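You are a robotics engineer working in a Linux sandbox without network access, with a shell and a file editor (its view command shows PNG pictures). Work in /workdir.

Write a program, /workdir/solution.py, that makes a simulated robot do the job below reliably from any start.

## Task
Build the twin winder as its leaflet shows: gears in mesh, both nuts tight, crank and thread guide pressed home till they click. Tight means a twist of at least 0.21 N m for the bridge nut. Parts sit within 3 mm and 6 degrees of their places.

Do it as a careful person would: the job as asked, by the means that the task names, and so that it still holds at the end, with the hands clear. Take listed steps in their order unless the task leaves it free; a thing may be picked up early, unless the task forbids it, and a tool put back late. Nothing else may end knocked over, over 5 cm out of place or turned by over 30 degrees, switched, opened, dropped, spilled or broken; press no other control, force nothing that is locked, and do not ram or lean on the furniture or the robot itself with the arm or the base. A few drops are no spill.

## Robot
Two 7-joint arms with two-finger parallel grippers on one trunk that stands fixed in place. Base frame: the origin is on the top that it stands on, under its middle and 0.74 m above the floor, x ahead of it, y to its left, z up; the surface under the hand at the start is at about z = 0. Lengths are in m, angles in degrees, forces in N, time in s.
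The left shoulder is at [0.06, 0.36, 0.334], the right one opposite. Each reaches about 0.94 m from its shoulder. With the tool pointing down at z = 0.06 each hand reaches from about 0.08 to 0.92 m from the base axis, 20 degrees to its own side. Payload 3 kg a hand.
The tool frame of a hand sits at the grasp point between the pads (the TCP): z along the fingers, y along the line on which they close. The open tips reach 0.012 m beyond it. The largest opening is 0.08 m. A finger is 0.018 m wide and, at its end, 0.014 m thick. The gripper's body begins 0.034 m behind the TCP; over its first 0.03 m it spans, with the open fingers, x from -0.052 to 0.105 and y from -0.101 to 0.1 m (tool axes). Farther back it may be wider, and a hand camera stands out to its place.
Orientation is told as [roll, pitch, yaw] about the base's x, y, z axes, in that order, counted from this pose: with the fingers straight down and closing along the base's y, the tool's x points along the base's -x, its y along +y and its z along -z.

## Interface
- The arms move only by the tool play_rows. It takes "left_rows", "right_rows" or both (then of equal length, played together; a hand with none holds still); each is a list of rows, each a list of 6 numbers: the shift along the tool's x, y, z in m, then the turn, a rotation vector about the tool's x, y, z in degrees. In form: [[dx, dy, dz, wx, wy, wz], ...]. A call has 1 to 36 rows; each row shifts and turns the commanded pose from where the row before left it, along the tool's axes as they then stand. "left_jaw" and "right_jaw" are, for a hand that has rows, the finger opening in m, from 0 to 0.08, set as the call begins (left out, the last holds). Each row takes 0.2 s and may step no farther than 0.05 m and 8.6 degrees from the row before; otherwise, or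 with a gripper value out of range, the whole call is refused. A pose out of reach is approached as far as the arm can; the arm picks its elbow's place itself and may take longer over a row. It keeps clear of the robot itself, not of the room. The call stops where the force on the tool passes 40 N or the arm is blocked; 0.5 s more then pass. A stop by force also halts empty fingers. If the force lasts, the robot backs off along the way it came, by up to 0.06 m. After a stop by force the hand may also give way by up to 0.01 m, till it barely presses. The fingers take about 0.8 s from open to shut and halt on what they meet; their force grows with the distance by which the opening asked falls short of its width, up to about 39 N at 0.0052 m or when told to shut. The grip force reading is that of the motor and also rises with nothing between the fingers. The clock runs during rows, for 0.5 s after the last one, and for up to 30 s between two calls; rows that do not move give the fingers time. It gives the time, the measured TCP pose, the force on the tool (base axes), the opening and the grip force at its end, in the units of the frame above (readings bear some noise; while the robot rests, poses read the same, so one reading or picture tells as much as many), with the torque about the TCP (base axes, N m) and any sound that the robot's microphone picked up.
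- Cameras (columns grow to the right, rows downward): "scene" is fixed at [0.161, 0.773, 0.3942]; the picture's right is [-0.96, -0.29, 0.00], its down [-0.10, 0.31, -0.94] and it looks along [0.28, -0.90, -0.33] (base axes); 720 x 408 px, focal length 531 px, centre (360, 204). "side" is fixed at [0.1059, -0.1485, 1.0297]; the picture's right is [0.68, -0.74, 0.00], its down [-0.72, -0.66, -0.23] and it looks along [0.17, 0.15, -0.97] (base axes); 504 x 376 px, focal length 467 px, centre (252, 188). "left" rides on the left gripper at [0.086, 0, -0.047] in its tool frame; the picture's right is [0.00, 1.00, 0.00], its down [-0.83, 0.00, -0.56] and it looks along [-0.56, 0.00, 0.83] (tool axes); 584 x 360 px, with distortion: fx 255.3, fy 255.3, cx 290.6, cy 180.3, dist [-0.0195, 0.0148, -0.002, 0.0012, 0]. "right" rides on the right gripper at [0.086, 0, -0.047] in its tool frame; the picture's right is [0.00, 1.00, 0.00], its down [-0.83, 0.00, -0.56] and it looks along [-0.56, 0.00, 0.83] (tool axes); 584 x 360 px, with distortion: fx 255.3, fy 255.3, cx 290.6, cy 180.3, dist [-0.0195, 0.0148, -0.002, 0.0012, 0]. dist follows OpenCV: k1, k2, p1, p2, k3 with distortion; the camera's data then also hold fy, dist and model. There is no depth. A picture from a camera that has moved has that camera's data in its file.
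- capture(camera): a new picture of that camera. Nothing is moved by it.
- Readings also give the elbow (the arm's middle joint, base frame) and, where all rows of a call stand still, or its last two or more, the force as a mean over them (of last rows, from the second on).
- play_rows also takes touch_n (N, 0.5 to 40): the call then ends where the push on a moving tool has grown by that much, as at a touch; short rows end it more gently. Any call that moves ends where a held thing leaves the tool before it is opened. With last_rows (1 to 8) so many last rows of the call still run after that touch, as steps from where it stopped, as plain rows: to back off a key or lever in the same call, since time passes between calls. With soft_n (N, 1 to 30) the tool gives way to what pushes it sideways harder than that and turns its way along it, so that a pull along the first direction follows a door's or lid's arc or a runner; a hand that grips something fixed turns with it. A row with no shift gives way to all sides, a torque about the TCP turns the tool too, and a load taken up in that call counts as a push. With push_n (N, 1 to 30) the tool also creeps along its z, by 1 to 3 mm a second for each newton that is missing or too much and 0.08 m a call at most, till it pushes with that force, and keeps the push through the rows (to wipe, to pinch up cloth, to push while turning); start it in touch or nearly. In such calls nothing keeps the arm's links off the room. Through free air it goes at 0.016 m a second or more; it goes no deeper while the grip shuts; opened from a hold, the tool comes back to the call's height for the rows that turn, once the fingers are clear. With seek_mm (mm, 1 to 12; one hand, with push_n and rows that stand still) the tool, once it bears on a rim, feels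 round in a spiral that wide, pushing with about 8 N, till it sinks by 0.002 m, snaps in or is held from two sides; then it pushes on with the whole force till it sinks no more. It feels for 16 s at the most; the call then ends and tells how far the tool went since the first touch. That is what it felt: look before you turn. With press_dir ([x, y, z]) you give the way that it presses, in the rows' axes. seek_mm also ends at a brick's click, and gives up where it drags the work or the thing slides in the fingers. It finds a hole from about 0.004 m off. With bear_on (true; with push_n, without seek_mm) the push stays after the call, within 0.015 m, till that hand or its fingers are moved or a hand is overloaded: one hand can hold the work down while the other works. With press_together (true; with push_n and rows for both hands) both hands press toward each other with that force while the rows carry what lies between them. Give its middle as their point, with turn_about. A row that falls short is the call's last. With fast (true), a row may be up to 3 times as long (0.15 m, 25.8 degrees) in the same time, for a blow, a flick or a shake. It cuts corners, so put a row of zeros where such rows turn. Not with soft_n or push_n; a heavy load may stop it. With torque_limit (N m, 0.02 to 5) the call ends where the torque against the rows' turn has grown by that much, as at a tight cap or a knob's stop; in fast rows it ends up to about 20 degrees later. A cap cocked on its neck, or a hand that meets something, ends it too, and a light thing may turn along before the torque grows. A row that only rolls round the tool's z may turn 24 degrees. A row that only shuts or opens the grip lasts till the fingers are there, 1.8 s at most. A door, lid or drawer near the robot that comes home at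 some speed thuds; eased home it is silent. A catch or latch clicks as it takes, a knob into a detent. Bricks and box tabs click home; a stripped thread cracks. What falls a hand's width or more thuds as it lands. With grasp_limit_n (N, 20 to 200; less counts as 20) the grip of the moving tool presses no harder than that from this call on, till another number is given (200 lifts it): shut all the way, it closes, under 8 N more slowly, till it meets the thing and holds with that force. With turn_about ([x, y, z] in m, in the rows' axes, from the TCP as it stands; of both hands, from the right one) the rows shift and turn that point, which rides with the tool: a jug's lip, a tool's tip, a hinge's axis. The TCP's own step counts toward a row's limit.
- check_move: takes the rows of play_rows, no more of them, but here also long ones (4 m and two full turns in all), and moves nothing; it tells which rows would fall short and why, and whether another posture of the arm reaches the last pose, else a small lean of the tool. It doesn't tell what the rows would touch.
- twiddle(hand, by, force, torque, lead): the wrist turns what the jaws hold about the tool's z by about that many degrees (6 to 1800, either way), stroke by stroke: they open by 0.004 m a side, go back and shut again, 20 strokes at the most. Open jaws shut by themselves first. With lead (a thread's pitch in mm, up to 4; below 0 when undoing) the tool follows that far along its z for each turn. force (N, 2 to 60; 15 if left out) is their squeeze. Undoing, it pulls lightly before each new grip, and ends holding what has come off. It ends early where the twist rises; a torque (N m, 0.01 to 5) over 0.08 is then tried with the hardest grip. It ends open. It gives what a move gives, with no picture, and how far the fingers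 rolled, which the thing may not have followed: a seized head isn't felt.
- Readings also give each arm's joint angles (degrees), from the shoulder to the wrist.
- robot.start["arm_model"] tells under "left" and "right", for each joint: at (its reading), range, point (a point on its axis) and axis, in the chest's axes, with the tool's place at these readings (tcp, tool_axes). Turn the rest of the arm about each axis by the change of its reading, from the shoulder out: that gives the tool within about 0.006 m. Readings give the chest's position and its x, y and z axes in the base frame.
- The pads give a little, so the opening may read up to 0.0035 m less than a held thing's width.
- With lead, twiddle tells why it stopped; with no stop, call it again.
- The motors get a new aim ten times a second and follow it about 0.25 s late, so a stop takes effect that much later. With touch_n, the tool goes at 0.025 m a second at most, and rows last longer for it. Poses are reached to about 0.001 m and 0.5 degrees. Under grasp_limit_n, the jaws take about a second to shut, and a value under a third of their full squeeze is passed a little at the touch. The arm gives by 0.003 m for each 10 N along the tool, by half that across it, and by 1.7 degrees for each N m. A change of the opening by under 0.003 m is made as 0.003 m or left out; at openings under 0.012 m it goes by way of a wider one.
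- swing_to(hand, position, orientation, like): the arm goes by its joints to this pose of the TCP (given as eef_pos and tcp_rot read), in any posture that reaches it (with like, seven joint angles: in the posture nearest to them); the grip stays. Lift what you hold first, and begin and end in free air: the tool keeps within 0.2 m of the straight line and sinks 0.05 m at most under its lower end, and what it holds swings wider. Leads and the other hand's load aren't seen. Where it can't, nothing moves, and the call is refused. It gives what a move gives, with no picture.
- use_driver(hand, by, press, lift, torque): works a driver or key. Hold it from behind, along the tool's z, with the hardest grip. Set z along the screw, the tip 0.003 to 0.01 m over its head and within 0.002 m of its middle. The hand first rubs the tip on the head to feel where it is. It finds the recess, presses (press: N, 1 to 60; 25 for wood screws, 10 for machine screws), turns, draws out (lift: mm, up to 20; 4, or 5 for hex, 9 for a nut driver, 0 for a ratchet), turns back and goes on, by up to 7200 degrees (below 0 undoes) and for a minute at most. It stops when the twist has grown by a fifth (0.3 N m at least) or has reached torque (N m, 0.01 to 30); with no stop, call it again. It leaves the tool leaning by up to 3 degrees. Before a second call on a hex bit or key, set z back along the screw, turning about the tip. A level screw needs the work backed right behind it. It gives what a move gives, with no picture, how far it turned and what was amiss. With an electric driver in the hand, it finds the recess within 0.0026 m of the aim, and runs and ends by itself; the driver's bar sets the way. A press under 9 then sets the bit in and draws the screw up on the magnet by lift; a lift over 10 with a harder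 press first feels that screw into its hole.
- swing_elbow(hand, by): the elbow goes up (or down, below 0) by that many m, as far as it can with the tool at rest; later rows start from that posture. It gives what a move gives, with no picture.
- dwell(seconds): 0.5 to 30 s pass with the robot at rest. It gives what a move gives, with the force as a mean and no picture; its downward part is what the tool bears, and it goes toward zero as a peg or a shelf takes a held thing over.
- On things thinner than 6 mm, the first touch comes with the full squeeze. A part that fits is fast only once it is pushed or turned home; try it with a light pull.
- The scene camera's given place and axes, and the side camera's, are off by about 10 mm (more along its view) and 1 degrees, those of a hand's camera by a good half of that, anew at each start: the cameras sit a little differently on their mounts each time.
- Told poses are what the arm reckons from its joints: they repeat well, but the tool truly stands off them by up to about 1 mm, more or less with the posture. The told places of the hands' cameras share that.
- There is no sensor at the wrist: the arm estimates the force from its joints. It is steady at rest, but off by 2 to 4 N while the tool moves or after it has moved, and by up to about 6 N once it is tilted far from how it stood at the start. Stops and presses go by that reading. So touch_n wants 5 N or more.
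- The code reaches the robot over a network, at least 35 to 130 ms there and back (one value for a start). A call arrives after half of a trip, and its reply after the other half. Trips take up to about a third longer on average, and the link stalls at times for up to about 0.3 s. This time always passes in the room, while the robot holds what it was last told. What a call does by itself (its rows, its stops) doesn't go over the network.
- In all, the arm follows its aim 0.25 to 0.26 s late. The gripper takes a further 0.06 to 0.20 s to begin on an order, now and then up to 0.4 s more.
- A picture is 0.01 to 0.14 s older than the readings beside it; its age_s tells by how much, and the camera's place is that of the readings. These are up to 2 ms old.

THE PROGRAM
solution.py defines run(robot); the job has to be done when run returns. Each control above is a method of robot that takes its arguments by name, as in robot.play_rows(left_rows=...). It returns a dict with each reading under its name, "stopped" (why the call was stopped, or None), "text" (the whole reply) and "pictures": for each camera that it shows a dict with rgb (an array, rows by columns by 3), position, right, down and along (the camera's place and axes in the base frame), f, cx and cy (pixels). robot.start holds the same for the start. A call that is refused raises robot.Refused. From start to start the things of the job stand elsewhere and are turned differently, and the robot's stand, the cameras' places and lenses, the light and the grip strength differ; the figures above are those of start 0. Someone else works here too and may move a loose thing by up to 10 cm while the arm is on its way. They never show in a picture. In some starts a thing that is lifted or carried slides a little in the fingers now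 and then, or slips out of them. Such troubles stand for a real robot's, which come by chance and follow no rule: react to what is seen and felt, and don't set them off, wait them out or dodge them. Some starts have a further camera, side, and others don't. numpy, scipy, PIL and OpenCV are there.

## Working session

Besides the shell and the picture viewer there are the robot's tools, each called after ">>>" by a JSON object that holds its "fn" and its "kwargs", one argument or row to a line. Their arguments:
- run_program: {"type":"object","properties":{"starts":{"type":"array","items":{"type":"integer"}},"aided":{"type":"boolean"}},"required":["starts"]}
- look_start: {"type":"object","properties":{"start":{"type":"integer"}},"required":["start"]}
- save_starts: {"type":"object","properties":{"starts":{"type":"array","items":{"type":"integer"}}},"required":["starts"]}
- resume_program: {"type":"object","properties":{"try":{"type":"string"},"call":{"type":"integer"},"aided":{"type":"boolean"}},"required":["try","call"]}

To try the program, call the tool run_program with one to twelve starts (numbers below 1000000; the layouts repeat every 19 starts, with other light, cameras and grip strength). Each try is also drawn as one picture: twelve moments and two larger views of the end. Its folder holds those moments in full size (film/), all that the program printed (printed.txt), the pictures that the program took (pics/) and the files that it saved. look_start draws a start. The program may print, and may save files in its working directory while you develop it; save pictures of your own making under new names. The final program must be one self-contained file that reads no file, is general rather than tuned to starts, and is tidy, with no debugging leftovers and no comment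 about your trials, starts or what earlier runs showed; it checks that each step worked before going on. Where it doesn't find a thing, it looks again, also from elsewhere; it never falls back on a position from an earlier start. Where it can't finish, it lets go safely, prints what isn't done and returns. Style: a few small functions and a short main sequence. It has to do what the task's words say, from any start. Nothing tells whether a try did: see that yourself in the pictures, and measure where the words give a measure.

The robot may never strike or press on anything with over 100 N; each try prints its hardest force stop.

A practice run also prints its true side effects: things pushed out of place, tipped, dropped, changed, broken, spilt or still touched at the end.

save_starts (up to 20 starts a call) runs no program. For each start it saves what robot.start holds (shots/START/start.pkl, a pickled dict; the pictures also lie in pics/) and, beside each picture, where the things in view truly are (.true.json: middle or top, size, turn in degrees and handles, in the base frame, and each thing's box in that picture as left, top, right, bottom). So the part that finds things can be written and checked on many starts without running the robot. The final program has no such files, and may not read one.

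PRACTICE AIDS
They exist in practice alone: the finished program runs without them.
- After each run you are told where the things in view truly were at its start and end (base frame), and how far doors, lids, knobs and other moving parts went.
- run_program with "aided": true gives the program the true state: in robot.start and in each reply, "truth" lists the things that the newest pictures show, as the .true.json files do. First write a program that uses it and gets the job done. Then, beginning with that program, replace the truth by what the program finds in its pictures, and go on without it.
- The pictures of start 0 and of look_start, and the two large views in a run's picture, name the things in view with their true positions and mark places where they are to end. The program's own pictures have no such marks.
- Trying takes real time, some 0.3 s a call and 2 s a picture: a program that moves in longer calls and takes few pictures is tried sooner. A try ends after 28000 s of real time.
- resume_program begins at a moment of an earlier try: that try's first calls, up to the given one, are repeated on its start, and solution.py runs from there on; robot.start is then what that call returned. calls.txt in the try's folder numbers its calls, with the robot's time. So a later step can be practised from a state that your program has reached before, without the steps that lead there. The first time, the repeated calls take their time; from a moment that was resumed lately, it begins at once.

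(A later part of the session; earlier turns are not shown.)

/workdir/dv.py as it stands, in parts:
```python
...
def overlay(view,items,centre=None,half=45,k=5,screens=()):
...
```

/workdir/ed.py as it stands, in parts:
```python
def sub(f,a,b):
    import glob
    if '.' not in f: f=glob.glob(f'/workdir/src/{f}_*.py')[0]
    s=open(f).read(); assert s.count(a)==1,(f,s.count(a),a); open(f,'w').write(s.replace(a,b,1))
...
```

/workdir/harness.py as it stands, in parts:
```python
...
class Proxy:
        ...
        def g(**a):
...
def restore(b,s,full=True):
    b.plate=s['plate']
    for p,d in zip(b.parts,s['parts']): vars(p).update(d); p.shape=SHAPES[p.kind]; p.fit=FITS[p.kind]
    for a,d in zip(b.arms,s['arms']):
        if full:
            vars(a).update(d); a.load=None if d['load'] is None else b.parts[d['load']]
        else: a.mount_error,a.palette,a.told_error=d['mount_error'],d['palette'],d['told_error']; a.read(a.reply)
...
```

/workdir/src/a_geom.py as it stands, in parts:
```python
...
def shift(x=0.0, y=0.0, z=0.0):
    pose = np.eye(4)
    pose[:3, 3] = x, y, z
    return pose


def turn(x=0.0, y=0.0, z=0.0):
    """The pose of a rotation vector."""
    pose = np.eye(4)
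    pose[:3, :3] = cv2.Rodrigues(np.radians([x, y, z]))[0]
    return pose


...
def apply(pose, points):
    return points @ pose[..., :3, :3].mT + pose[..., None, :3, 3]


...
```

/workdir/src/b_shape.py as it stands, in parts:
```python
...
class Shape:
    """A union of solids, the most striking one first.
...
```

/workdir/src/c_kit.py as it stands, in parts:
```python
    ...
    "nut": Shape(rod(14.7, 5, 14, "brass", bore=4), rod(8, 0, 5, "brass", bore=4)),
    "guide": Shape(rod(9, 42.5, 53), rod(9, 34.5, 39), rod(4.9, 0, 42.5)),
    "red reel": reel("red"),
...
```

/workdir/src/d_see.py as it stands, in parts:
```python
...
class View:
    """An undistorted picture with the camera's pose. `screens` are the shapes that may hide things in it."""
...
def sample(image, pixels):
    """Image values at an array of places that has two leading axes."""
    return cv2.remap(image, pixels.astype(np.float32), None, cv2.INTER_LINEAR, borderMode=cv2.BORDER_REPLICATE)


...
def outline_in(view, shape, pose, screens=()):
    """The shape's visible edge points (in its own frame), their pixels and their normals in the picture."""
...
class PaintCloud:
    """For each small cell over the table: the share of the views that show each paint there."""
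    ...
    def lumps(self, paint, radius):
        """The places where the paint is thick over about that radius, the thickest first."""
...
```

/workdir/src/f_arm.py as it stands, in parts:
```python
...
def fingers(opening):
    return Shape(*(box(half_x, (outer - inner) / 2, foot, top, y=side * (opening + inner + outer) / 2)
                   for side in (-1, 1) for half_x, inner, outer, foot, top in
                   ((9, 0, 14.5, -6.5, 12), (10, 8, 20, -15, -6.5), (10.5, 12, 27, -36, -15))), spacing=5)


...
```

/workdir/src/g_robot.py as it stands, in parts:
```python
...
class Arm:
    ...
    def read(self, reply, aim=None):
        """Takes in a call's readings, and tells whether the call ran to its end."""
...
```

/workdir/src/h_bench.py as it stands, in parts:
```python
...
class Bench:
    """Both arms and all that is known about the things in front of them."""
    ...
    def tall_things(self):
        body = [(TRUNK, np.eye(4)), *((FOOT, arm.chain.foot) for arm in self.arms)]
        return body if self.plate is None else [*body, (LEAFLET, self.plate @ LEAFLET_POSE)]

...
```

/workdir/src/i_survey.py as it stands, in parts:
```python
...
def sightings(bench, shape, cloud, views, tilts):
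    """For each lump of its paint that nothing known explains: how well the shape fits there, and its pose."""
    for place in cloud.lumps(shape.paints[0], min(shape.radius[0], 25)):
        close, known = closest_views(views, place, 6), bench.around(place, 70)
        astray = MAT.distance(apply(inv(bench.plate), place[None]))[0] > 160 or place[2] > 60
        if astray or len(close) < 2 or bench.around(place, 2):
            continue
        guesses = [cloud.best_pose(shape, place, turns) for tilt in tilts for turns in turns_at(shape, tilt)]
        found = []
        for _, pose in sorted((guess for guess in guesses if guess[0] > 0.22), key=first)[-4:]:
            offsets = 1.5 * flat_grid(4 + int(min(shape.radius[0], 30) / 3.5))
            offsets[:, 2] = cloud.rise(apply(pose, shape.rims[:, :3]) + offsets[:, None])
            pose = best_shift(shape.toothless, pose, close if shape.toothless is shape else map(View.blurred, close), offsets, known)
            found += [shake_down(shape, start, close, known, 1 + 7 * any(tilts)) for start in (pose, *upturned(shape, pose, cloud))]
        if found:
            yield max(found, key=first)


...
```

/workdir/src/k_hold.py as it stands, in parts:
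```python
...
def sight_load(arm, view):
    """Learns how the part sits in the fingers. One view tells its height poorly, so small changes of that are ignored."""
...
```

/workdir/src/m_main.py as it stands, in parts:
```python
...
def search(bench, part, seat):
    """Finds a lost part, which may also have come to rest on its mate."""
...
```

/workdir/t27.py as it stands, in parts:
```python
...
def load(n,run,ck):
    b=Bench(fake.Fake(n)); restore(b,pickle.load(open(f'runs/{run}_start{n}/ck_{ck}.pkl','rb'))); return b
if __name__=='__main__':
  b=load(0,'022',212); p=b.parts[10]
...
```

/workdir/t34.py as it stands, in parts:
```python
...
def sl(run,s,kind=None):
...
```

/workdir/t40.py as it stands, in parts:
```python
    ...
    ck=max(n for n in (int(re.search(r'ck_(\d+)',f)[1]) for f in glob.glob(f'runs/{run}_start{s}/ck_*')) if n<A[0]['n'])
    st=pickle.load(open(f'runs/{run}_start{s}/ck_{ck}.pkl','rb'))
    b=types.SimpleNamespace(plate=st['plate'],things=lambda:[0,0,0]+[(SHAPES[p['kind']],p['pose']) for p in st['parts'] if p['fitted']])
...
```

View /workdir/v/a.png

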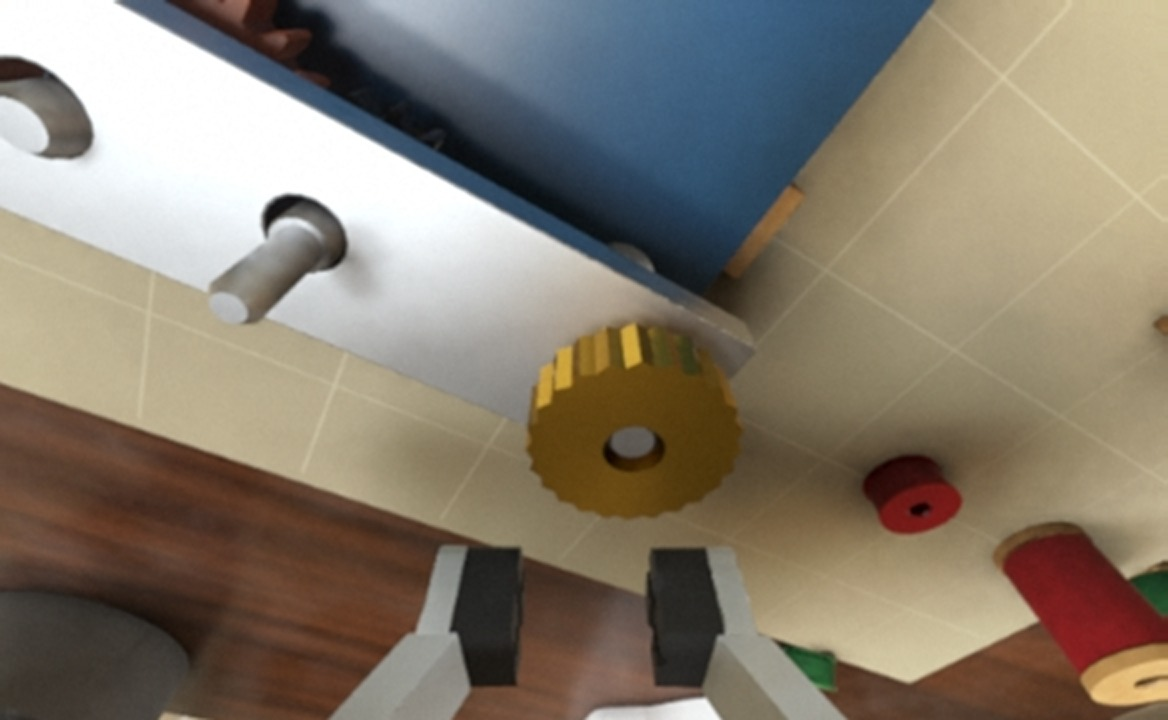

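```bash
cd /workdir && ls runs/034_start42/pics/*.png | xargs -n1 basename | tr '\n' ' '; python3 - <<'E'
import cv2,numpy as np,glob,json
F=sorted(glob.glob('/workdir/runs/034_start42/pics/*.png'))
S=[]
for f in F:
    j=json.load(open(f[:-3]+'json')); p=np.array(j['position']); a=np.array(j['along'])
    t=p-a*p[2]/a[2]
    if int(f.split('/')[-1][:3])>105 and t[1]>.2: S.append(f); print(f[-13:],t.round(2))
S=S[:4]
ims=[cv2.imread(f) for f in S]
top=np.hstack([cv2.resize(cv2.imread(f'/workdir/runs/034_start42/film/{n}'),(584,360)) for n in ('09_1345s.png','11_1841s.png')])
cv2.imwrite('/workdir/v/a.png',np.vstack([top,np.hstack(ims[:2]),np.hstack(ims[2:4])]))
E
```

```text
000_left.png 000_right.png 000_scene.png 000_side.png 004_left.png 006_left.png 009_left.png 011_left.png 014_left.png 016_left.png 018_left.png 021_left.png 023_left.png 026_left.png 028_left.png 030_left.png 033_left.png 035_left.png 037_left.png 040_left.png 042_left.png 044_left.png 050_right.png 052_right.png 055_right.png 057_right.png 060_right.png 062_right.png 064_right.png 067_right.png 070_right.png 072_right.png 074_right.png 077_right.png 079_right.png 081_right.png 084_right.png 086_right.png 088_right.png 091_right.png 093_right.png 100_right.png 112_right.png 114_right.png 121_right.png 126_right.png 130_right.png 143_right.png 145_right.png 152_right.png 165_right.png 167_right.png 174_right.png 186_right.png 188_right.png 195_right.png 201_right.png 203_right.png 205_right.png 212_right.png 217_right.png 219_right.png 221_right.png 228_right.png 233_right.png 239_right.png 241_right.png 250_right.png 256_right.png 262_left.png 264_left.png 270_left.png 281_left.png 283_left.png 290_left.png 300_left.png 303_left.png 309_left.png 314_left.png 316_left.png 318_left.png 325_left.png 327_left.png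 329_left.png 331_left.png 333_left.png 335_left.png 338_left.png 340_left.png 346_left.png 350_left.png 354_left.png 358_left.png 362_left.png 367_left.png 399_left.png 401_left.png 408_left.png 441_left.png 443_left.png 448_left.png 453_left.png 454_right.png 456_right.png 465_right.png 469_right.png 473_right.png 477_right.png 481_right.png 485_right.png 490_right.png 494_right.png 498_right.png 502_right.png 506_right.png 510_right.png 514_right.png 518_right.png 522_right.png 532_right.png 534_right.png 537_right.png 539_right.png 541_right.png 543_right.png 545_right.png 547_right.png 549_right.png 551_right.png 553_right.png 555_right.png 557_right.png 559_right.png 561_right.png 563_right.png 565_right.png 567_right.png 569_right.png 571_right.png 573_right.png 576_right.png 578_right.png 580_right.png 582_right.png 584_right.png 586_right.png 590_left.png 592_left.png 594_left.png 596_left.png 598_left.png 600_left.png 602_left.png 604_left.png 606_left.png 608_left.png 610_left.png 612_left.png 614_left.png 616_left.png 618_left.png 621_left.png 623_left.png 626_left.png 628_left.png 630_left.png 632_left.png 634_left.png 636_left.png 638_left.png 640_left.png 642_left.png 644_left.png 646_left.png 648_left.png 650_left.png 652_left.png 654_left.png 656_left.png 658_left.png 660_left.png 662_left.png 664_left.png 666_left.png 671_right.png 673_right.png 675_right.png 677_right.png 679_right.png 681_right.png 683_right.png 685_right.png 687_right.png 689_right.png 691_right.png 693_right.png 695_right.png 697_right.png 699_right.png 701_right.png 703_right.png 705_right.png 707_right.png 709_right.png 711_right.png 713_right.png 715_right.png 717_right.png 720_right.png 722_right.png 724_right.png 726_right.png 728_right.png 730_right.png 734_left.png 736_left.png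 738_left.png 740_left.png 742_left.png 744_left.png 746_left.png 748_left.png 750_left.png 752_left.png 754_left.png 756_left.png 758_left.png 760_left.png 762_left.png 764_left.png 766_left.png 769_left.png 771_left.png 773_left.png 775_left.png 777_left.png 779_left.png 781_left.png 783_left.png 785_left.png 787_left.png 789_left.png 791_left.png 793_left.png 797_right.png 799_right.png 801_right.png 803_right.png 805_right.png 807_right.png 809_right.png 811_right.png 813_right.png 815_right.png 817_right.png 819_right.png 821_right.png 823_right.png 826_right.png 828_right.png 830_right.png 832_right.png 834_right.png 836_right.png 838_right.png 840_right.png 842_right.png 844_right.png 846_right.png 848_right.png 850_right.png 852_right.png 854_right.png 856_right.png 860_left.png 862_left.png 864_left.png 866_left.png 868_left.png 870_left.png 872_left.png 874_left.png 876_left.png 878_left.png 880_left.png 883_left.png 885_left.png 887_left.png 889_left.png 891_left.png 893_left.png 895_left.png 897_left.png 899_left.png 901_left.png 903_left.png 905_left.png 907_left.png 909_left.png 911_left.png 913_left.png 915_left.png 917_left.png 919_left.png 923_right.png 925_right.png 927_right.png 929_right.png 931_right.png 933_right.png 935_right.png 937_right.png 939_right.png 112_right.png [0.37 0.21 0.  ]
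165_right.png [0.39 0.21 0.  ]
186_right.png [0.42 0.35 0.  ]
188_right.png [0.39 0.27 0.  ]
219_right.png [0.53 0.33 0.  ]
221_right.png [0.5  0.27 0.  ]
239_right.png [0.14 0.32 0.  ]
241_right.png [0.16 0.24 0.  ]
532_right.png [0.3  0.31 0.  ]
534_right.png [0.34 0.33 0.  ]
537_right.png [0.35 0.32 0.  ]
539_right.png [0.35 0.29 0.  ]
541_right.png [0.33 0.26 0.  ]
543_right.png [0.31 0.27 0.  ]
545_right.png [0.33 0.3  0.  ]
547_right.png [0.33 0.3  0.  ]
549_right.png [0.33 0.3  0.  ]
551_right.png [0.34 0.3  0.  ]
553_right.png [0.33 0.29 0.  ]
555_right.png [0.33 0.29 0.  ]
571_right.png [0.17 0.21 0.  ]
573_right.png [0.4  0.21 0.  ]
/598_left.png [0.45 0.21 0.  ]
/600_left.png [0.36 0.29 0.  ]
/602_left.png [0.28 0.36 0.  ]
/608_left.png [0.32 0.29 0.  ]
/610_left.png [0.32 0.29 0.  ]
/612_left.png [0.33 0.29 0.  ]
/614_left.png [0.34 0.29 0.  ]
/616_left.png [ 0.33  0.3  -0.  ]
/618_left.png [0.32 0.3  0.  ]
/658_left.png [0.45 0.21 0.  ]
/660_left.png [0.36 0.29 0.  ]
/662_left.png [0.28 0.36 0.  ]
673_right.png [0.17 0.21 0.  ]
675_right.png [0.4  0.21 0.  ]
715_right.png [0.17 0.21 0.  ]
717_right.png [0.4  0.21 0.  ]
/742_left.png [0.45 0.21 0.  ]
/744_left.png [0.36 0.29 0.  ]
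/746_left.png [0.28 0.36 0.  ]
/785_left.png [0.45 0.21 0.  ]
/787_left.png [0.36 0.29 0.  ]
/789_left.png [0.28 0.36 0.  ]
799_right.png [0.17 0.21 0.  ]
801_right.png [0.4  0.21 0.  ]
842_right.png [0.17 0.21 0.  ]
844_right.png [0.4  0.21 0.  ]
/868_left.png [0.45 0.21 0.  ]
/870_left.png [0.36 0.29 0.  ]
/872_left.png [ 0.28  0.36 -0.  ]
/911_left.png [0.45 0.21 0.  ]
/913_left.png [0.36 0.29 0.  ]
/915_left.png [0.28 0.36 0.  ]
925_right.png [0.17 0.21 0.  ]
927_right.png [0.4  0.21 0.  ]
```

View /workdir/v/a.png

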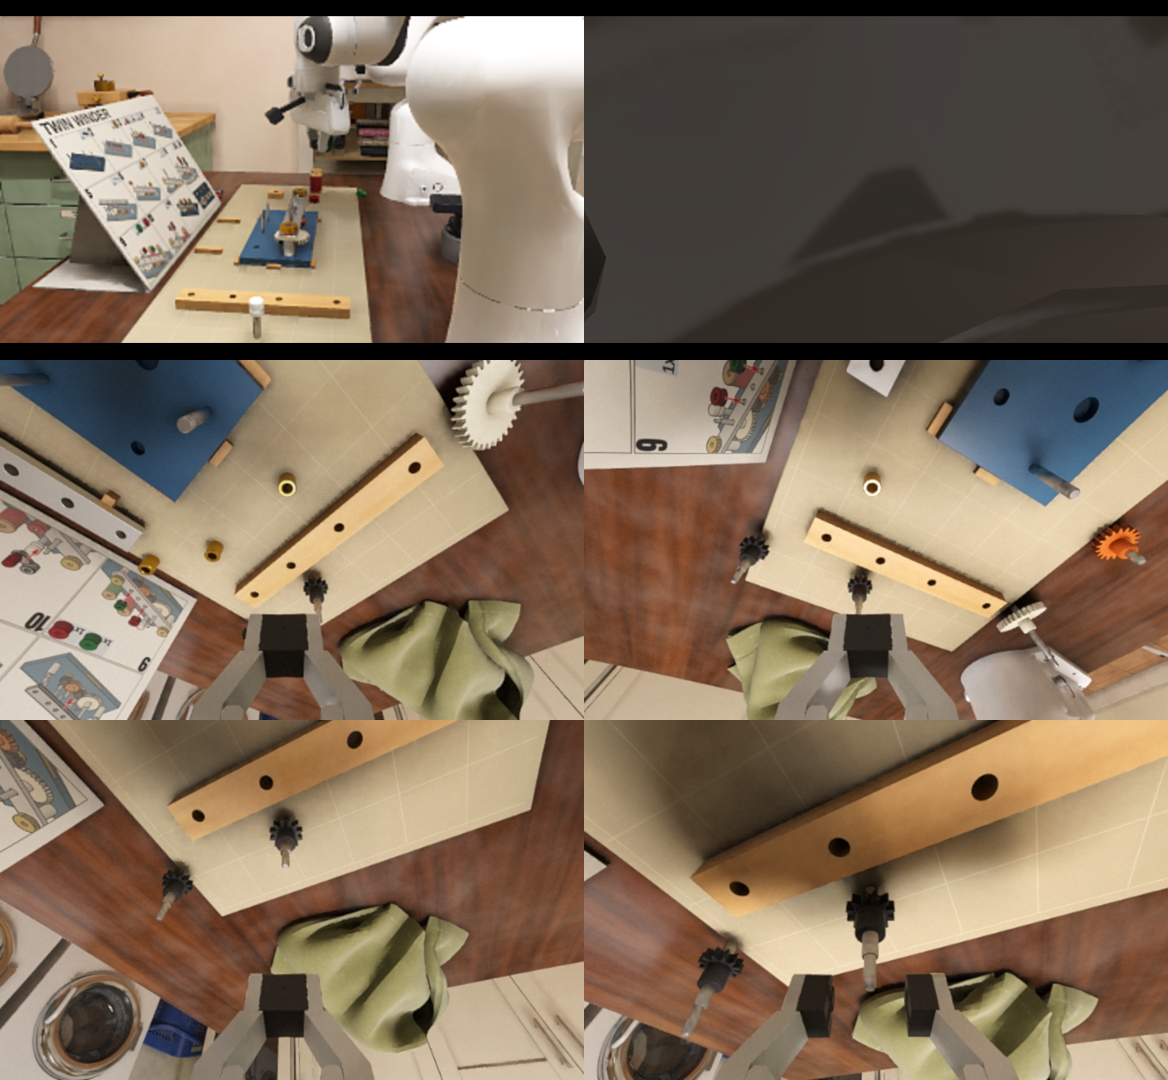

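```bash
cd /workdir && export OMP_NUM_THREADS=1 OPENBLAS_NUM_THREADS=1 && cat t27.py | head -12; cat fake.py | head -30; cat t8.py; cat > t42.py <<'E'
from harness import *
import fake,types
def load(s,run,ck):
    r=types.SimpleNamespace(start=pickle.load(open(f'cache/start{s}.pkl','rb')),n=0); b=Bench(r); restore(b,pickle.load(open(f'runs/{run}_start{s}/ck_{ck}.pkl','rb'))); return b
def views(b,s,run,lo,hi,gap=25):
    V=[]
    for f in sorted(glob.glob(f'runs/{run}_start{s}/pics/*.png')):
        n,side=f.split('/')[-1][:-4].split('_')
        if lo<=int(n)<=hi and side in SIDES:
            j=json.load(open(f[:-3]+'json')); j['rgb']=cv2.imread(f)[...,::-1]; arm=b.arms[SIDES.index(side)]
            v=View(j,arm); cam=shift(*CAMERA_AT); cam[:3,:3]=np.c_[[0,1,0],np.cross(CAMERA_ALONG,[0,1,0]),CAMERA_ALONG]
            v.screens=[(fingers(gap),arm.told_error@v.told@inv(cam))]+b.tall_things(); V.append(v)
    return V
COL=np.array([(0,0,0),(200,160,0),(255,255,255),(0,160,0),(255,120,0),(200,0,0),(220,170,120),(150,150,120),(80,80,60),(90,40,30),(140,80,30),(0,0,200),(120,200,120)],np.uint8)
if __name__=='__main__':
    b=load(42,'034',390); V=views(b,42,'034',532,543); g=b.parts[13]; g.pose=None
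    p=np.array([336,299,45.])
    ims=[overlay(v,[],p,30,3) for v in V]; W=[copy.copy(v) for v in V]
    for w in W: w.rgb=COL[w.paints]
    cv2.imwrite('v/a.png',np.vstack([np.hstack(ims),np.hstack([overlay(v,[],p,30,3) for v in W])])[...,::-1])
    cl=PaintCloud(V,b.ground); print(cl.lumps(2,9))
E
python3 t42.py
```

```text
from harness import *
import fake
def load(n,run,ck):
    b=Bench(fake.Fake(n)); restore(b,pickle.load(open(f'runs/{run}_start{n}/ck_{ck}.pkl','rb'))); return b
if __name__=='__main__':
  b=load(0,'022',212); p=b.parts[10]
  for x,yaw,z in ((469.25,0,19),(469.25,180,19),(475,3,19),(482,0,19),(455,8,19),(450,0,9),(465,0,9)):
    p.pose=shift(x,-19.6,z)@turn(z=yaw)
    try: plan_pick(b,p,b.plate@p.place)
    except Setback as e: print(x,yaw,z,e)
  b=load(15,'022',94); p=b.parts[1]; p.pose=nudge([316.8,-30.19,26.8,84.12,68.61,-49.41]); print(middle_of(p.shape,p.pose),tilt_of(p.pose))
  try: plan_pick(b,p,b.plate@p.place)
"offline stand-in for the robot: kinematics only"
from dv import *
class Fake:
    class Refused(Exception): pass
    def __init__(s,n=0):
        s.start=pickle.load(open(f'/workdir/shots/{n}/start.pkl','rb')); s.r=dict(s.start); s.verbose=True
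        s.C={h:Arm(s,h).chain for h in SIDES}
    def set(s,h,q):
        T=s.C[h].tools(np.array([q]))[0]; s.r=dict(s.r); s.r[h+'_joint angles']=list(q); s.r[h+'_eef_pos']=T[:3,3]/1000
        s.r[h+'_tcp_rot']=Rotation.from_matrix((T@FLIP)[:3,:3]).as_euler('xyz',degrees=True); return s.r
    def swing_to(s,hand,position,orientation,like):
        if s.verbose: print('swing',hand,(np.array(position)*1000).astype(int),np.array(orientation).astype(int),np.array(like).astype(int))
        return s.set(hand,like)
    def capture(s,camera): return s.start
from data import *
from fake import Fake
for n in map(int,sys.argv[1:]):
    t=time.time()
    V,T=survey(n); V=V['left']+V['right']; b=Bench(Fake(n%19)); b.plate=T
    bar=b.parts[10]; bar.score,bar.pose=settle(bar.shape,T@shift(125,0,19),closest_views(V,(T@shift(125,0,19))[:3,3],6),[])
    f=recognise(b,V); tr=truth(n); o=[]
    for p in b.parts:
        if p.pose is None: o.append(f'MISSING {p.kind} {max([s for s,_,sh in f if sh is p.shape]+[0]):.2f}'); continue
        c=middle_of(p.shape,p.pose); m=[(norm(c-x),tt) for a,x,_,tt in tr if a==p.kind]
        if m and not(p.kind=='nut' and min(m)[0]>30):
            d,tt=min(m)
            if d>1.6 or abs(tt-tilt_of(p.pose))>4 or p.score<.6: o.append(f'{p.kind} d{d:.1f} t{tilt_of(p.pose):.0f}/{tt} s{p.score:.2f}')
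        else: o.append(f'{p.kind} t{tilt_of(p.pose):.0f} s{p.score:.2f}')
    false=[s for s,pose,sh in f if clearance([(sh,pose[None])],b.things()[3:])[0]>-2.5]
    print(n,round(time.time()-t),'; '.join(o),'| false',round(max(false+[0]),2),flush=True)
    pickle.dump((T,[(p.kind,p.pose) for p in b.parts]),open(f'v/found{n}.pkl','wb'))
[[ 330.     57.5    76.97]
 [ 317.5   -10.     51.77]
 [ 637.5   330.     76.07]
 [ 317.5    85.     32.07]
 [ 332.5   295.     61.14]
 [ 357.5   372.5    20.8 ]
 [ 617.5   282.5    80.68]
 [ 622.5   240.     74.35]
 [ 637.5   240.     64.92]
 [ 630.    240.     68.81]
 [ 625.    240.     72.64]
 [ 627.5   240.     70.92]
 [ 632.5   240.     66.93]
 [ 635.    240.     65.73]
 [ 637.5   405.     77.63]
 [ 292.5   407.5    33.32]
 [ 362.5  -197.5    -0.66]]
```

View /workdir/v/a.png

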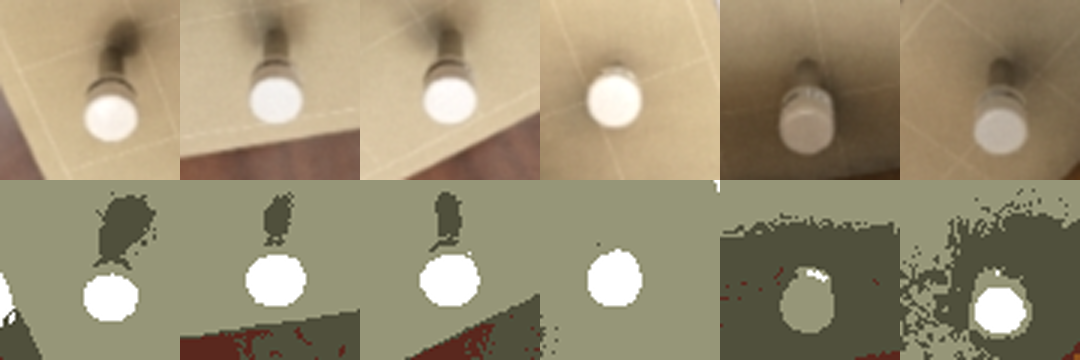

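```bash
cd /workdir && export OMP_NUM_THREADS=1 OPENBLAS_NUM_THREADS=1 && cp -r src src_old5 && cat ed.py && PYTHONPATH=. python3 - <<'E'
from ed import *
sub('i','place[2] > 60','place[2] > 72')
sub('c','Shape(rod(9, 42.5, 53), rod(9, 34.5, 39), rod(4.9, 0, 42.5))','Shape(rod(9, 43, 52), rod(9, 35, 39), rod(5, 0, 43))')
E
cat > t43.py <<'E'
from t34 import *
import types,dv
dv.keep=lambda *a:0; dv.log=lambda *a:0
import matplotlib; matplotlib.use('Agg'); import matplotlib.pyplot as plt
E
python3 -c "import matplotlib" ; cat > t43.py <<'E'
from t34 import *
import types,dv
dv.keep=lambda *a:0; dv.log=lambda *a:0
def foot_score(v,shape,pose):
    pts,px,n=outline_in(v,shape,pose); m=pts[:,2]<0.5; px,n=px[m][None],n[m]
    across, along = (((sample(v.log, px + step) - sample(v.log, px - step)) ** 2).sum(-1) for step in (n, n[:, ::-1] * [1, -1]))
    return (across / (across + 4 * along + 0.1 ** 2)).mean()
ims=[]
for run,s in [('034',s) for s in (42,41,36,39,40,43,44,45,46,47,49)]+[('026',s) for s in (27,37,19,26,28,29,31,32,33,34)]:
    A=sl(run,s,'guide'); A=[d for d in A if d['tool'][2,3]<110]
    d=A[0]; v=copy.copy(d['view'])
    arm=types.SimpleNamespace(tool=d['tool'],in_hand=d['in_hand'],load=types.SimpleNamespace(shape=d['shape']))
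    sight_load(arm,v)
    ang=np.arange(-10,10.1,.5); sc=np.array([foot_score(v,d['shape'],d['tool']@turn(y=a)@arm.in_hand) for a in ang]); a=ang[sc.argmax()]
    print(run,s,''.join(' .:-=+*#%@'[int(x*10)] for x in sc),a,round(sc.max(),2),(arm.in_hand-d['in_hand'])[:3,3])
    pose=d['tool']@turn(y=a)@arm.in_hand
    v.rgb=(255*np.clip(v.rgb/150,0,1)**.6).astype(np.uint8)
    ims.append(overlay(v,[(d['shape'],pose)],apply(pose,np.array([[0,0,22.]]))[0],60,3)[:,80:-80])
cv2.imwrite('v/a.png',np.vstack([np.hstack(ims[i:i+7]) for i in (0,7,14)])[...,::-1])
E
python3 t43.py
```

```text
def sub(f,a,b):
    import glob
    if '.' not in f: f=glob.glob(f'/workdir/src/{f}_*.py')[0]
    s=open(f).read(); assert s.count(a)==1,(f,s.count(a),a); open(f,'w').write(s.replace(a,b,1))
def span(f,a,b,new):
    "replace from a up to (not including) b"
    import glob
    if '.' not in f: f=glob.glob(f'/workdir/src/{f}_*.py')[0]
    s=open(f).read(); assert s.count(a)==1,(f,s.count(a),a); i=s.index(a); j=s.index(b,i+1) if b else len(s); open(f,'w').write(s[:i]+new+s[j:])
034 42 :::::::::::::--===--:.   ...::::::--==++= 9.5 0.51 [-2.11 -0.52 -0.16]
034 41 .....:---::::......:-+++==-:.       .:--- 1.0 0.59 [ 1.56  0.18 -1.82]
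034 36 ::::::::::::::::-=+****++=-:...      ..:: 0.5 0.69 [-0.86 -0.26 -0.  ]
034 39   .:.............::--:.....  ...    .::-- 10.0 0.39 [0.6  0.64 0.  ]
034 40 +==---=+++=--:::....-=+*+=--:.    ..:==== 1.5 0.63 [-0.02  0.02 -0.  ]
034 43  ..:::......  ..:::::--::----::......  .. 3.0 0.36 [-1.61 -0.22 -0.01]
034 44 +==--::...::::-==++***++=-:.              0.0 0.64 [-0.39 -0.39 -0.05]
034 45 ::-----:::::::--+#%@@@%#+=-:::...         0.0 0.96 [-1.18 -0.29 -0.01]
034 46 -====--::::::..:=++++=-:. .... ...-::-=== -1.0 0.56 [-0.2  -0.22 -0.  ]
034 47 ::::::::::::::---=+****+=:....     .::-== 0.0 0.66 [-0.13 -0.04 -0.  ]
034 49 ::::::::::::::::-=+*##**=-:.        ..::: 0.5 0.73 [-0.25  0.59  0.  ]
026 27 ==::.....:......... ..-=---:.   ...:::-=+ 10.0 0.53 [-0.99  0.57 -0.  ]
026 37 ..   ..........::::-+**+=-.    ..:------+ 0.5 0.64 [ 0.11  0.54 -0.  ]
026 19 :::::::..:::::-=====--:.       .:::---==* 10.0 0.64 [-0.41  0.15 -0.  ]
026 26 :::::::::::------==+****+=...:::::--=+*#% 10.0 0.8 [-0.97 -0.3  -0.  ]
026 28 ::::::::-=*##**++=-.     .:::---=+*%%@%#+ 8.5 0.9 [ 0.97  0.44 -0.  ]
026 29 ::..:.........:--=+=-::...........:-==-== -1.0 0.5 [ 1.08 -0.02 -0.  ]
026 31 :.........::::::-+****=:.   .:::::::::... -1.0 0.69 [-2.75 -0.06  3.52]
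026 32 :::::::..:::::::-=*%%##*=--:...        .: 0.0 0.82 [-1.06 -0.1   0.  ]
026 33 ::::::::..:::::-=#%%%*+-:::....      ..:: -0.5 0.88 [-1.9  -0.42 -0.01]
026 34 =-::........:--:..   .:::::.........  .:- -10.0 0.43 [-0.52  0.06 -0.  ]Traceback (most recent call last):
  File "<string>", line 1, in <module>
    import matplotlib
ModuleNotFoundError: No module named 'matplotlib'
```

View /workdir/v/a.png

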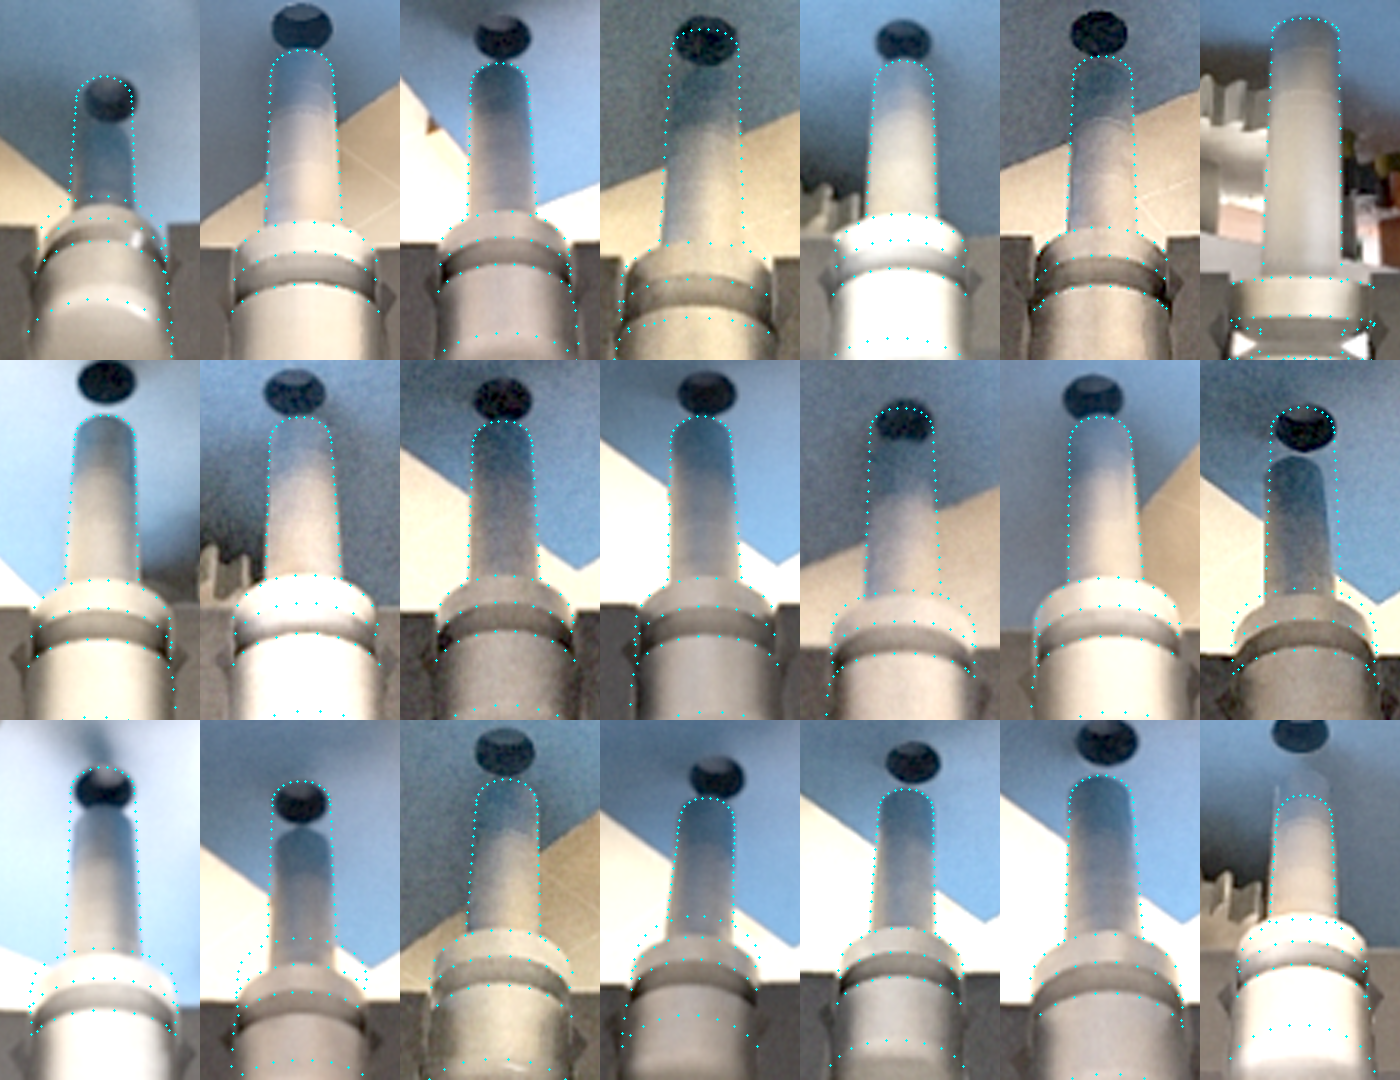

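```bash
cd /workdir && grep -H "passed its limit" runs/0{1,2,3}*/log.txt | sed -E "s/runs\///; s/\/log.txt: *//; s/ t[0-9.]+ w[0-9]+//; s/F \[.*gap/gap/; s/the force on the tool passed its limit//; s/\(the readings.*//" | tr -s ' ' | tr -d "'" | grep -v "034_start\(39\|46\).*twidd" | cut -c1-170; echo; for n in 28 35 20 27 31 38 14 8; do echo "touch $n: $(cat runs/0{1,2,3}*/log.txt | grep -c "'touch_n': $n}")"; done; cat runs/0{1,2,3}*/log.txt | grep twidd | grep -o "'force': [0-9]*" | sort | uniq -c; ./lg 40 034 | sed -n '/^plan/,$p' | head -24 | cut -c1-200
```

```text
014_start2#70 t124.7 play_ r {push_n: 20, press_dir: [-0.005235963831419457, -0.0, 0.9999862922474269]} [317.4 31.6 37.3] gap 14.9 stops so far: 1, the hardest at 40 N | 
018_start0#56 t95.9 play_ r {push_n: 10} [318.5 -9.3 37.4] gap 14.8 | STOP 10: at 40 N 
022_start0#60 play_ r {touch_n: 28} [318.7 -9. 45.1] gap 0.0 | STOP 10: at 40 N 
022_start15#116 play_ r {touch_n: 35} [318.5 -39.2 52.3] gap 0.0 | STOP 11: at 46 N 
022_start16#239 play_ r {right_jaw: 0.032} [ 665.5 -407.3 132.9] gap 31.7 | STOP 4: at 54 N 
022_start16#330 play_ r {right_jaw: 0.032} [ 666.4 -398.3 87.8] gap 32.0 | STOP 4: at 160 N 
022_start17#2 swing r [ 333.7 -852.9 267.8] gap 79.9 the right wrist leant on something, up to 28 N | | stopped (right hand): at 88 N 
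022_start18#347 play_ r [344.2 -13. 220.1] gap 60.1 | STOP 3: at 53 N 
022_start18#348 swing r [350.7 -23. 220. ] gap 60.5 | stopped (left hand): at 50 N 
022_start18#349 swing r [360. -28.8 221.9] gap 60.5 | stopped (left hand): at 49 N 
022_start18#350 swing r [366.1 -36.1 222.5] gap 60.5 | stopped (left hand): at 49 N 
022_start18#351 swing r [388.5 -38.2 225.8] gap 60.5 | stopped (right hand): at 45 N 
022_start18#352 play_ r [397.6 -46.9 235.8] gap 60.5 | STOP 4: at 55 N 
022_start18#354 swing r [404.9 -55.9 238.3] gap 60.5 | stopped (left hand): at 61 N 
022_start18#355 swing r [411.3 -60.6 239.6] gap 60.1 | stopped (left hand): at 49 N 
022_start18#356 swing r [416. -68.1 240.3] gap 60.5 | stopped (left hand): at 48 N 
022_start18#357 play_ r [434. -68.4 243.3] gap 60.5 heard: thud, thud | | STOP 4: at 53 N 
022_start18#358 play_ r [444.5 -75.2 257.1] gap 60.5 | STOP 4: at 55 N 
022_start18#359 play_ l [457.5 -51.4 270.4] gap 17.6 | STOP 6: at 47 N 
022_start18#360 play_ r [471.2 -91.1 280.8] gap 60.5 | STOP 4: at 53 N 
022_start18#362 swing r [ 475.2 -101.4 280.8] gap 61.9 | stopped (left hand): at 58 N 
022_start18#363 swing r [ 482.5 -109.5 280.2] gap 61.9 | stopped (left hand): at 58 N 
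022_start18#364 swing r [ 486.7 -117.7 280.4] gap 61.9 | stopped (left hand): at 46 N 
022_start18#365 swing r [ 500.5 -117.8 280.6] gap 61.9 | stopped (left hand): at 55 N 
022_start18#366 play_ r [ 510.6 -122. 297.5] gap 61.6 | STOP 4: at 54 N 
022_start18#368 play_ r [ 518.2 -144.3 303.4] gap 60.5 | STOP 3: at 63 N 
022_start18#369 swing r [ 516. -154. 308.] gap 67.7 | stopped (right hand): at 49 N 
022_start18#370 play_ r [ 525.1 -157.3 325.6] gap 67.3 | STOP 4: at 54 N 
022_start18#371 play_ l [ 533. -133.9 331.4] gap 17.6 | STOP 5: at 47 N 
022_start18#372 play_ r [ 548.9 -174.3 352.4] gap 67.3 | STOP 4: at 55 N 
022_start18#374 swing r [ 550.7 -186.3 349.5] gap 67.7 | stopped (left hand): at 63 N 
022_start18#375 swing r [ 554.3 -193.7 346.8] gap 67.3 | stopped (left hand): at 50 N 
022_start18#376 swing r [ 555.9 -202.7 345.9] gap 67.7 | stopped (left hand): at 46 N 
022_start18#377 play_ r [ 567.8 -201. 340.4] gap 67.7 | STOP 4: at 50 N 
022_start18#378 play_ r [ 578. -204.2 360.1] gap 70.6 | STOP 4: at 52 N 
022_start18#380 play_ r [ 578.2 -224.2 367.2] gap 72.4 | STOP 3: at 57 N 
022_start18#381 swing r [ 582.3 -229.1 364. ] gap 76.0 | stopped (right hand): at 48 N 
022_start18#382 play_ r [ 591.7 -231.1 382.9] gap 76.7 | STOP 4: at 51 N 
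022_start18#383 play_ l [ 597.1 -203.7 385.7] gap 17.6 | STOP 5: at 51 N 
022_start2#262 play_ l {touch_n: 31} [378.1 54.3 81.3] gap 0.0 heard: snap | | STOP 12: at 47 N 
025_start11#108 play_ r {touch_n: 28} [267.5 -89.8 45.3] gap 0.0 | STOP 13: at 40 N 
025_start16#93 play_ l {touch_n: 28} [268.5 -18.3 45.5] gap 0.0 | STOP 15: at 40 N 
025_start18#114 play_ r {touch_n: 28} [318.2 -68.2 45.6] gap 0.0 | STOP 18: at 47 N 
025_start5#143 play_ l {touch_n: 28} [ 268.8 -110.5 46. ] gap 0.0 | STOP 19: at 40 N 
026_start26#216 play_ r {touch_n: 9} [145.6 225.4 54.9] gap 21.6 | STOP 9: at 95 N 
026_start28#130 play_ r {touch_n: 28} [319.1 -9.8 45.3] gap 0.3 | STOP 13: at 40 N 
026_start33#356 play_ l {touch_n: 8} [317.8 80.1 91.2] gap 13.0 | STOP 18: at 40 N 
026_start37#467 play_ l {touch_n: 5} [336.6 191.5 61.9] gap 16.8 | STOP 17: at 40 N 
034_start40#91 play_ r {touch_n: 28} [317.9 -69. 45.5] gap 0.0 | STOP 18: at 78 N 
034_start47#91 play_ r {touch_n: 28} [317.9 -70.4 45.3] gap 0.3 | STOP 17: at 48 N 
034_start49#418 twidd l {by: 480, force: 40, lead: 1.25, torque: 0.26} [267.2 30.6 85.3] gap 28.3 | stopped: at 50 N 

touch 28: 150
touch 35: 1
touch 20: 120
touch 27: 0
touch 31: 54
touch 38: 2
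touch 14: 52
touch 8: 63
    159 'force': 22
    145 'force': 40
plan bush [ 425. -142. 9.] 0 seat 0 1.5 right slant 0 0 at [ 0. -0. 24.] 30 [ 30 -4 0 151 0 33 29]
 #74 t152.8 w591 swing r [ 424.9 -142.1 175.1] F [-0.2, 0.2, 1.0] gap 80.1 
 #76 t155.7 w594 play_ r {right_jaw: 0.03} [ 424.8 -142.2 70.2] F [1.3, -0.8, 2.2] gap 29.9 
 locate 0.79 [-0.04 -0.11 -0.01] [-0. -0. 0.]
 #78 t158.4 w597 play_ r {touch_n: 9} [ 424.7 -142. 31.4] F [0.4, 0.4, 0.8] gap 29.9 
 #79 t159.9 w601 play_ r {right_jaw: 0.0} [ 424.7 -142. 31.5] F [0.5, 0.4, 0.9] gap 15.0 
 #80 t162.1 w605 play_ r [ 425. -142.5 174.8] F [1.5, -0.1, -3.1] gap 15.0 
 #81 t165.8 w612 swing r [317.5 -69.4 174.7] F [1.1, -1.2, -0.4] gap 15.0 
 #82 t168.8 w616 play_ r [318.1 -70.8 59.6] F [-0.7, 0.0, 0.3] gap 15.0 
 free [-0.66 -0.1 0.33 -0.03 -1.25 -0. ]
 hand [-0.63 -0.13 0. -0.01 -0.19 -0. ] 0.72
 plate [ 0.09 -0.13 -0.12]
 want [318.62 -70.73 37.77]
 #84 t170.5 w619 play_ r [318.8 -70.6 52.3] F [0.0, 1.3, -0.5] gap 15.0 
 #85 t172.1 w624 play_ r {touch_n: 6} [318.7 -70.6 45.4] F [-0.8, 2.1, -2.1] gap 15.0 STOP 5: touch
 height 7.6
 #86 t177.5 w658 play_ r {push_n: 8} [318.9 -70.4 39.9] F [-1.5, 0.9, 8.5] gap 14.7 
 height 2.1
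 #87 t179.0 w663 play_ r {right_jaw: 0.023} [318.9 -70.4 39.8] F [-0.4, 0.2, 0.8] gap 22.9 
 #88 t181.1 w665 play_ r [317.7 -71. 172.2] F [-0.7, 0.2, -1.7] gap 22.9 
 #89 t182.3 w667 swing r [317. -69.8 174.5] F [1.0, 0.5, -0.1] gap 22.9 
 #90 t185.2 w671 play_ r {right_jaw: 0.0} [318.2 -69.7 60.5] F [1.3, 0.5, -0.8] gap 0.0 
 #91 t189.4 w687 play_ r {touch_n: 28} [317.9 -69. 45.5] F [1.8, 0.5, 1.3] gap 0.0 | STOP 18: the force on the tool passed its limit at 78 N (the readings are from after the stop)
 pressed 1.2 
```

```bash
cd /workdir && python3 - <<'E'
import re,glob
R=[]
for f in sorted(glob.glob('runs/02[2-6]*/log.txt')+glob.glob('runs/034*/log.txt')):
    L=open(f).read().split('\n'); hs=[]
    for i,l in enumerate(L):
        if l.startswith('  want'): hs=[]
        if l.startswith('  height'): hs.append(float(l.split()[1]))
        if "'touch_n': 28}" in l and hs:
            m=re.search(r'limit at (\d+)',l); z=float(re.search(r'\[([^\]]*)\]',l)[1].split()[2])
            R.append((hs[-1],hs,int(m[1]) if m else 0,z,f[5:-8],re.search(r'STOP (\d+)',l)[1] if 'STOP' in l else '-'))
R.sort()
print(' '.join(f'{r[0]}'+(f'**{r[2]}**' if r[2] else '') for r in R))
for r in R:
    if r[2] or r[0]>1.2: print(r[1:])
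E
./lg 26 026 | grep -B6 -A2 "#216 " | cut -c1-220
```

```text
-2.9 -1.7 -1.4 -1.4 -1.3 -1.1 -1.1 -1.1 -1.0 -1.0 -0.9 -0.8 -0.8 -0.7 -0.7 -0.7 -0.6 -0.6 -0.6**47** -0.6 -0.5 -0.5 -0.5 -0.5 -0.4 -0.4 -0.4 -0.4 -0.4 -0.4 -0.4 -0.4 -0.4**40** -0.4 -0.3 -0.3 -0.3 -0.3 -0.3 -0.3 -0.3 -0.3 -0.3 -0.3 -0.3 -0.3 -0.3 -0.3 -0.3 -0.3 -0.2 -0.2 -0.2 -0.2 -0.2 -0.2 -0.2 -0.2 -0.2 -0.2 -0.2 -0.2 -0.2 -0.1 -0.1 -0.1 -0.1 -0.1 -0.1 -0.1 -0.1 -0.1 -0.1 -0.1 -0.1 -0.1 -0.1 -0.1 -0.1 -0.1 -0.1 -0.1 0.0 0.0 -0.0 -0.0 0.0 0.0 -0.0 0.0 -0.0 -0.0**40** 0.0 0.0 0.0 0.1 0.1 0.1**40** 0.1**40** 0.1 0.1 0.1 0.1 0.2 0.2 0.2 0.2 0.2 0.2 0.2 0.2 0.2 0.2 0.2 0.2 0.2 0.3 0.3 0.3 0.3 0.3 0.4 0.4 0.5 0.5 0.5 0.5 0.5 0.5 0.5 0.6 0.7 0.8 0.8 0.8 0.9 0.9 0.9 1.0 1.0**48** 1.1 1.2**40** 1.2 1.4 2.1**78** 2.5 2.8 2.8 3.2
([6.8, 2.3, -0.6], 47, 45.6, '025_start18', '18')
([6.1, -0.4], 40, 45.1, '022_start0', '10')
([-0.0], 40, 45.3, '025_start11', '13')
([0.1], 40, 45.3, '026_start28', '13')
([0.1], 40, 45.5, '025_start16', '15')
([6.6, 1.0], 48, 45.3, '034_start47', '17')
([1.6, 1.5, 1.2], 40, 46.0, '025_start5', '19')
([5.9, 1.4, 1.4], 0, 45.6, '025_start1', '20')
([7.6, 2.1], 78, 45.5, '034_start40', '18')
([6.7, 2.5], 0, 45.4, '034_start41', '20')
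([6.2, 2.8], 0, 45.6, '034_start36', '23')
([7.7, 2.8], 0, 44.9, '034_start42', '22')
([6.9, 3.2], 0, 45.8, '034_start36', '22')
 #209 t408.7 w969 swing l [405.1 608.3 202.1] F [-1.8, -0.5, 0.0] gap 21.6 
 #210 t411.8 w972 swing l [-174.1 729.9 231.1] F [-3.0, -0.2, -1.4] gap 21.6 
 #211 t414.2 w974 swing r [ 572.1 -312.8 199.7] F [-1.1, -0.1, -0.2] gap 21.6 
 #212 t417.3 w976 swing r [147. 222.8 175.3] F [0.5, -0.7, -1.3] gap 21.6 
 #214 t420.3 w979 play_ r {right_jaw: 0.022} [145.2 223.7 88.8] F [1.0, -0.2, -1.2] gap 21.6 
 locate 0.58 [ 0.54 -0.56 -43.75] [ -0.25 -179.98 -0. ]
 #216 t422.9 w984 play_ r {touch_n: 9} [145.6 225.4 54.9] F [0.5, 0.1, -3.5] gap 21.6 | STOP 9: the force on the tool passed its limit at 95 N (the readings are from after the stop)
SETBACK the fingers did not get round the big gear
 #217 t425.0 w986 play_ r [171.5 190.8 173.8] F [-1.5, 0.4, -3.6] gap 21.6 
```

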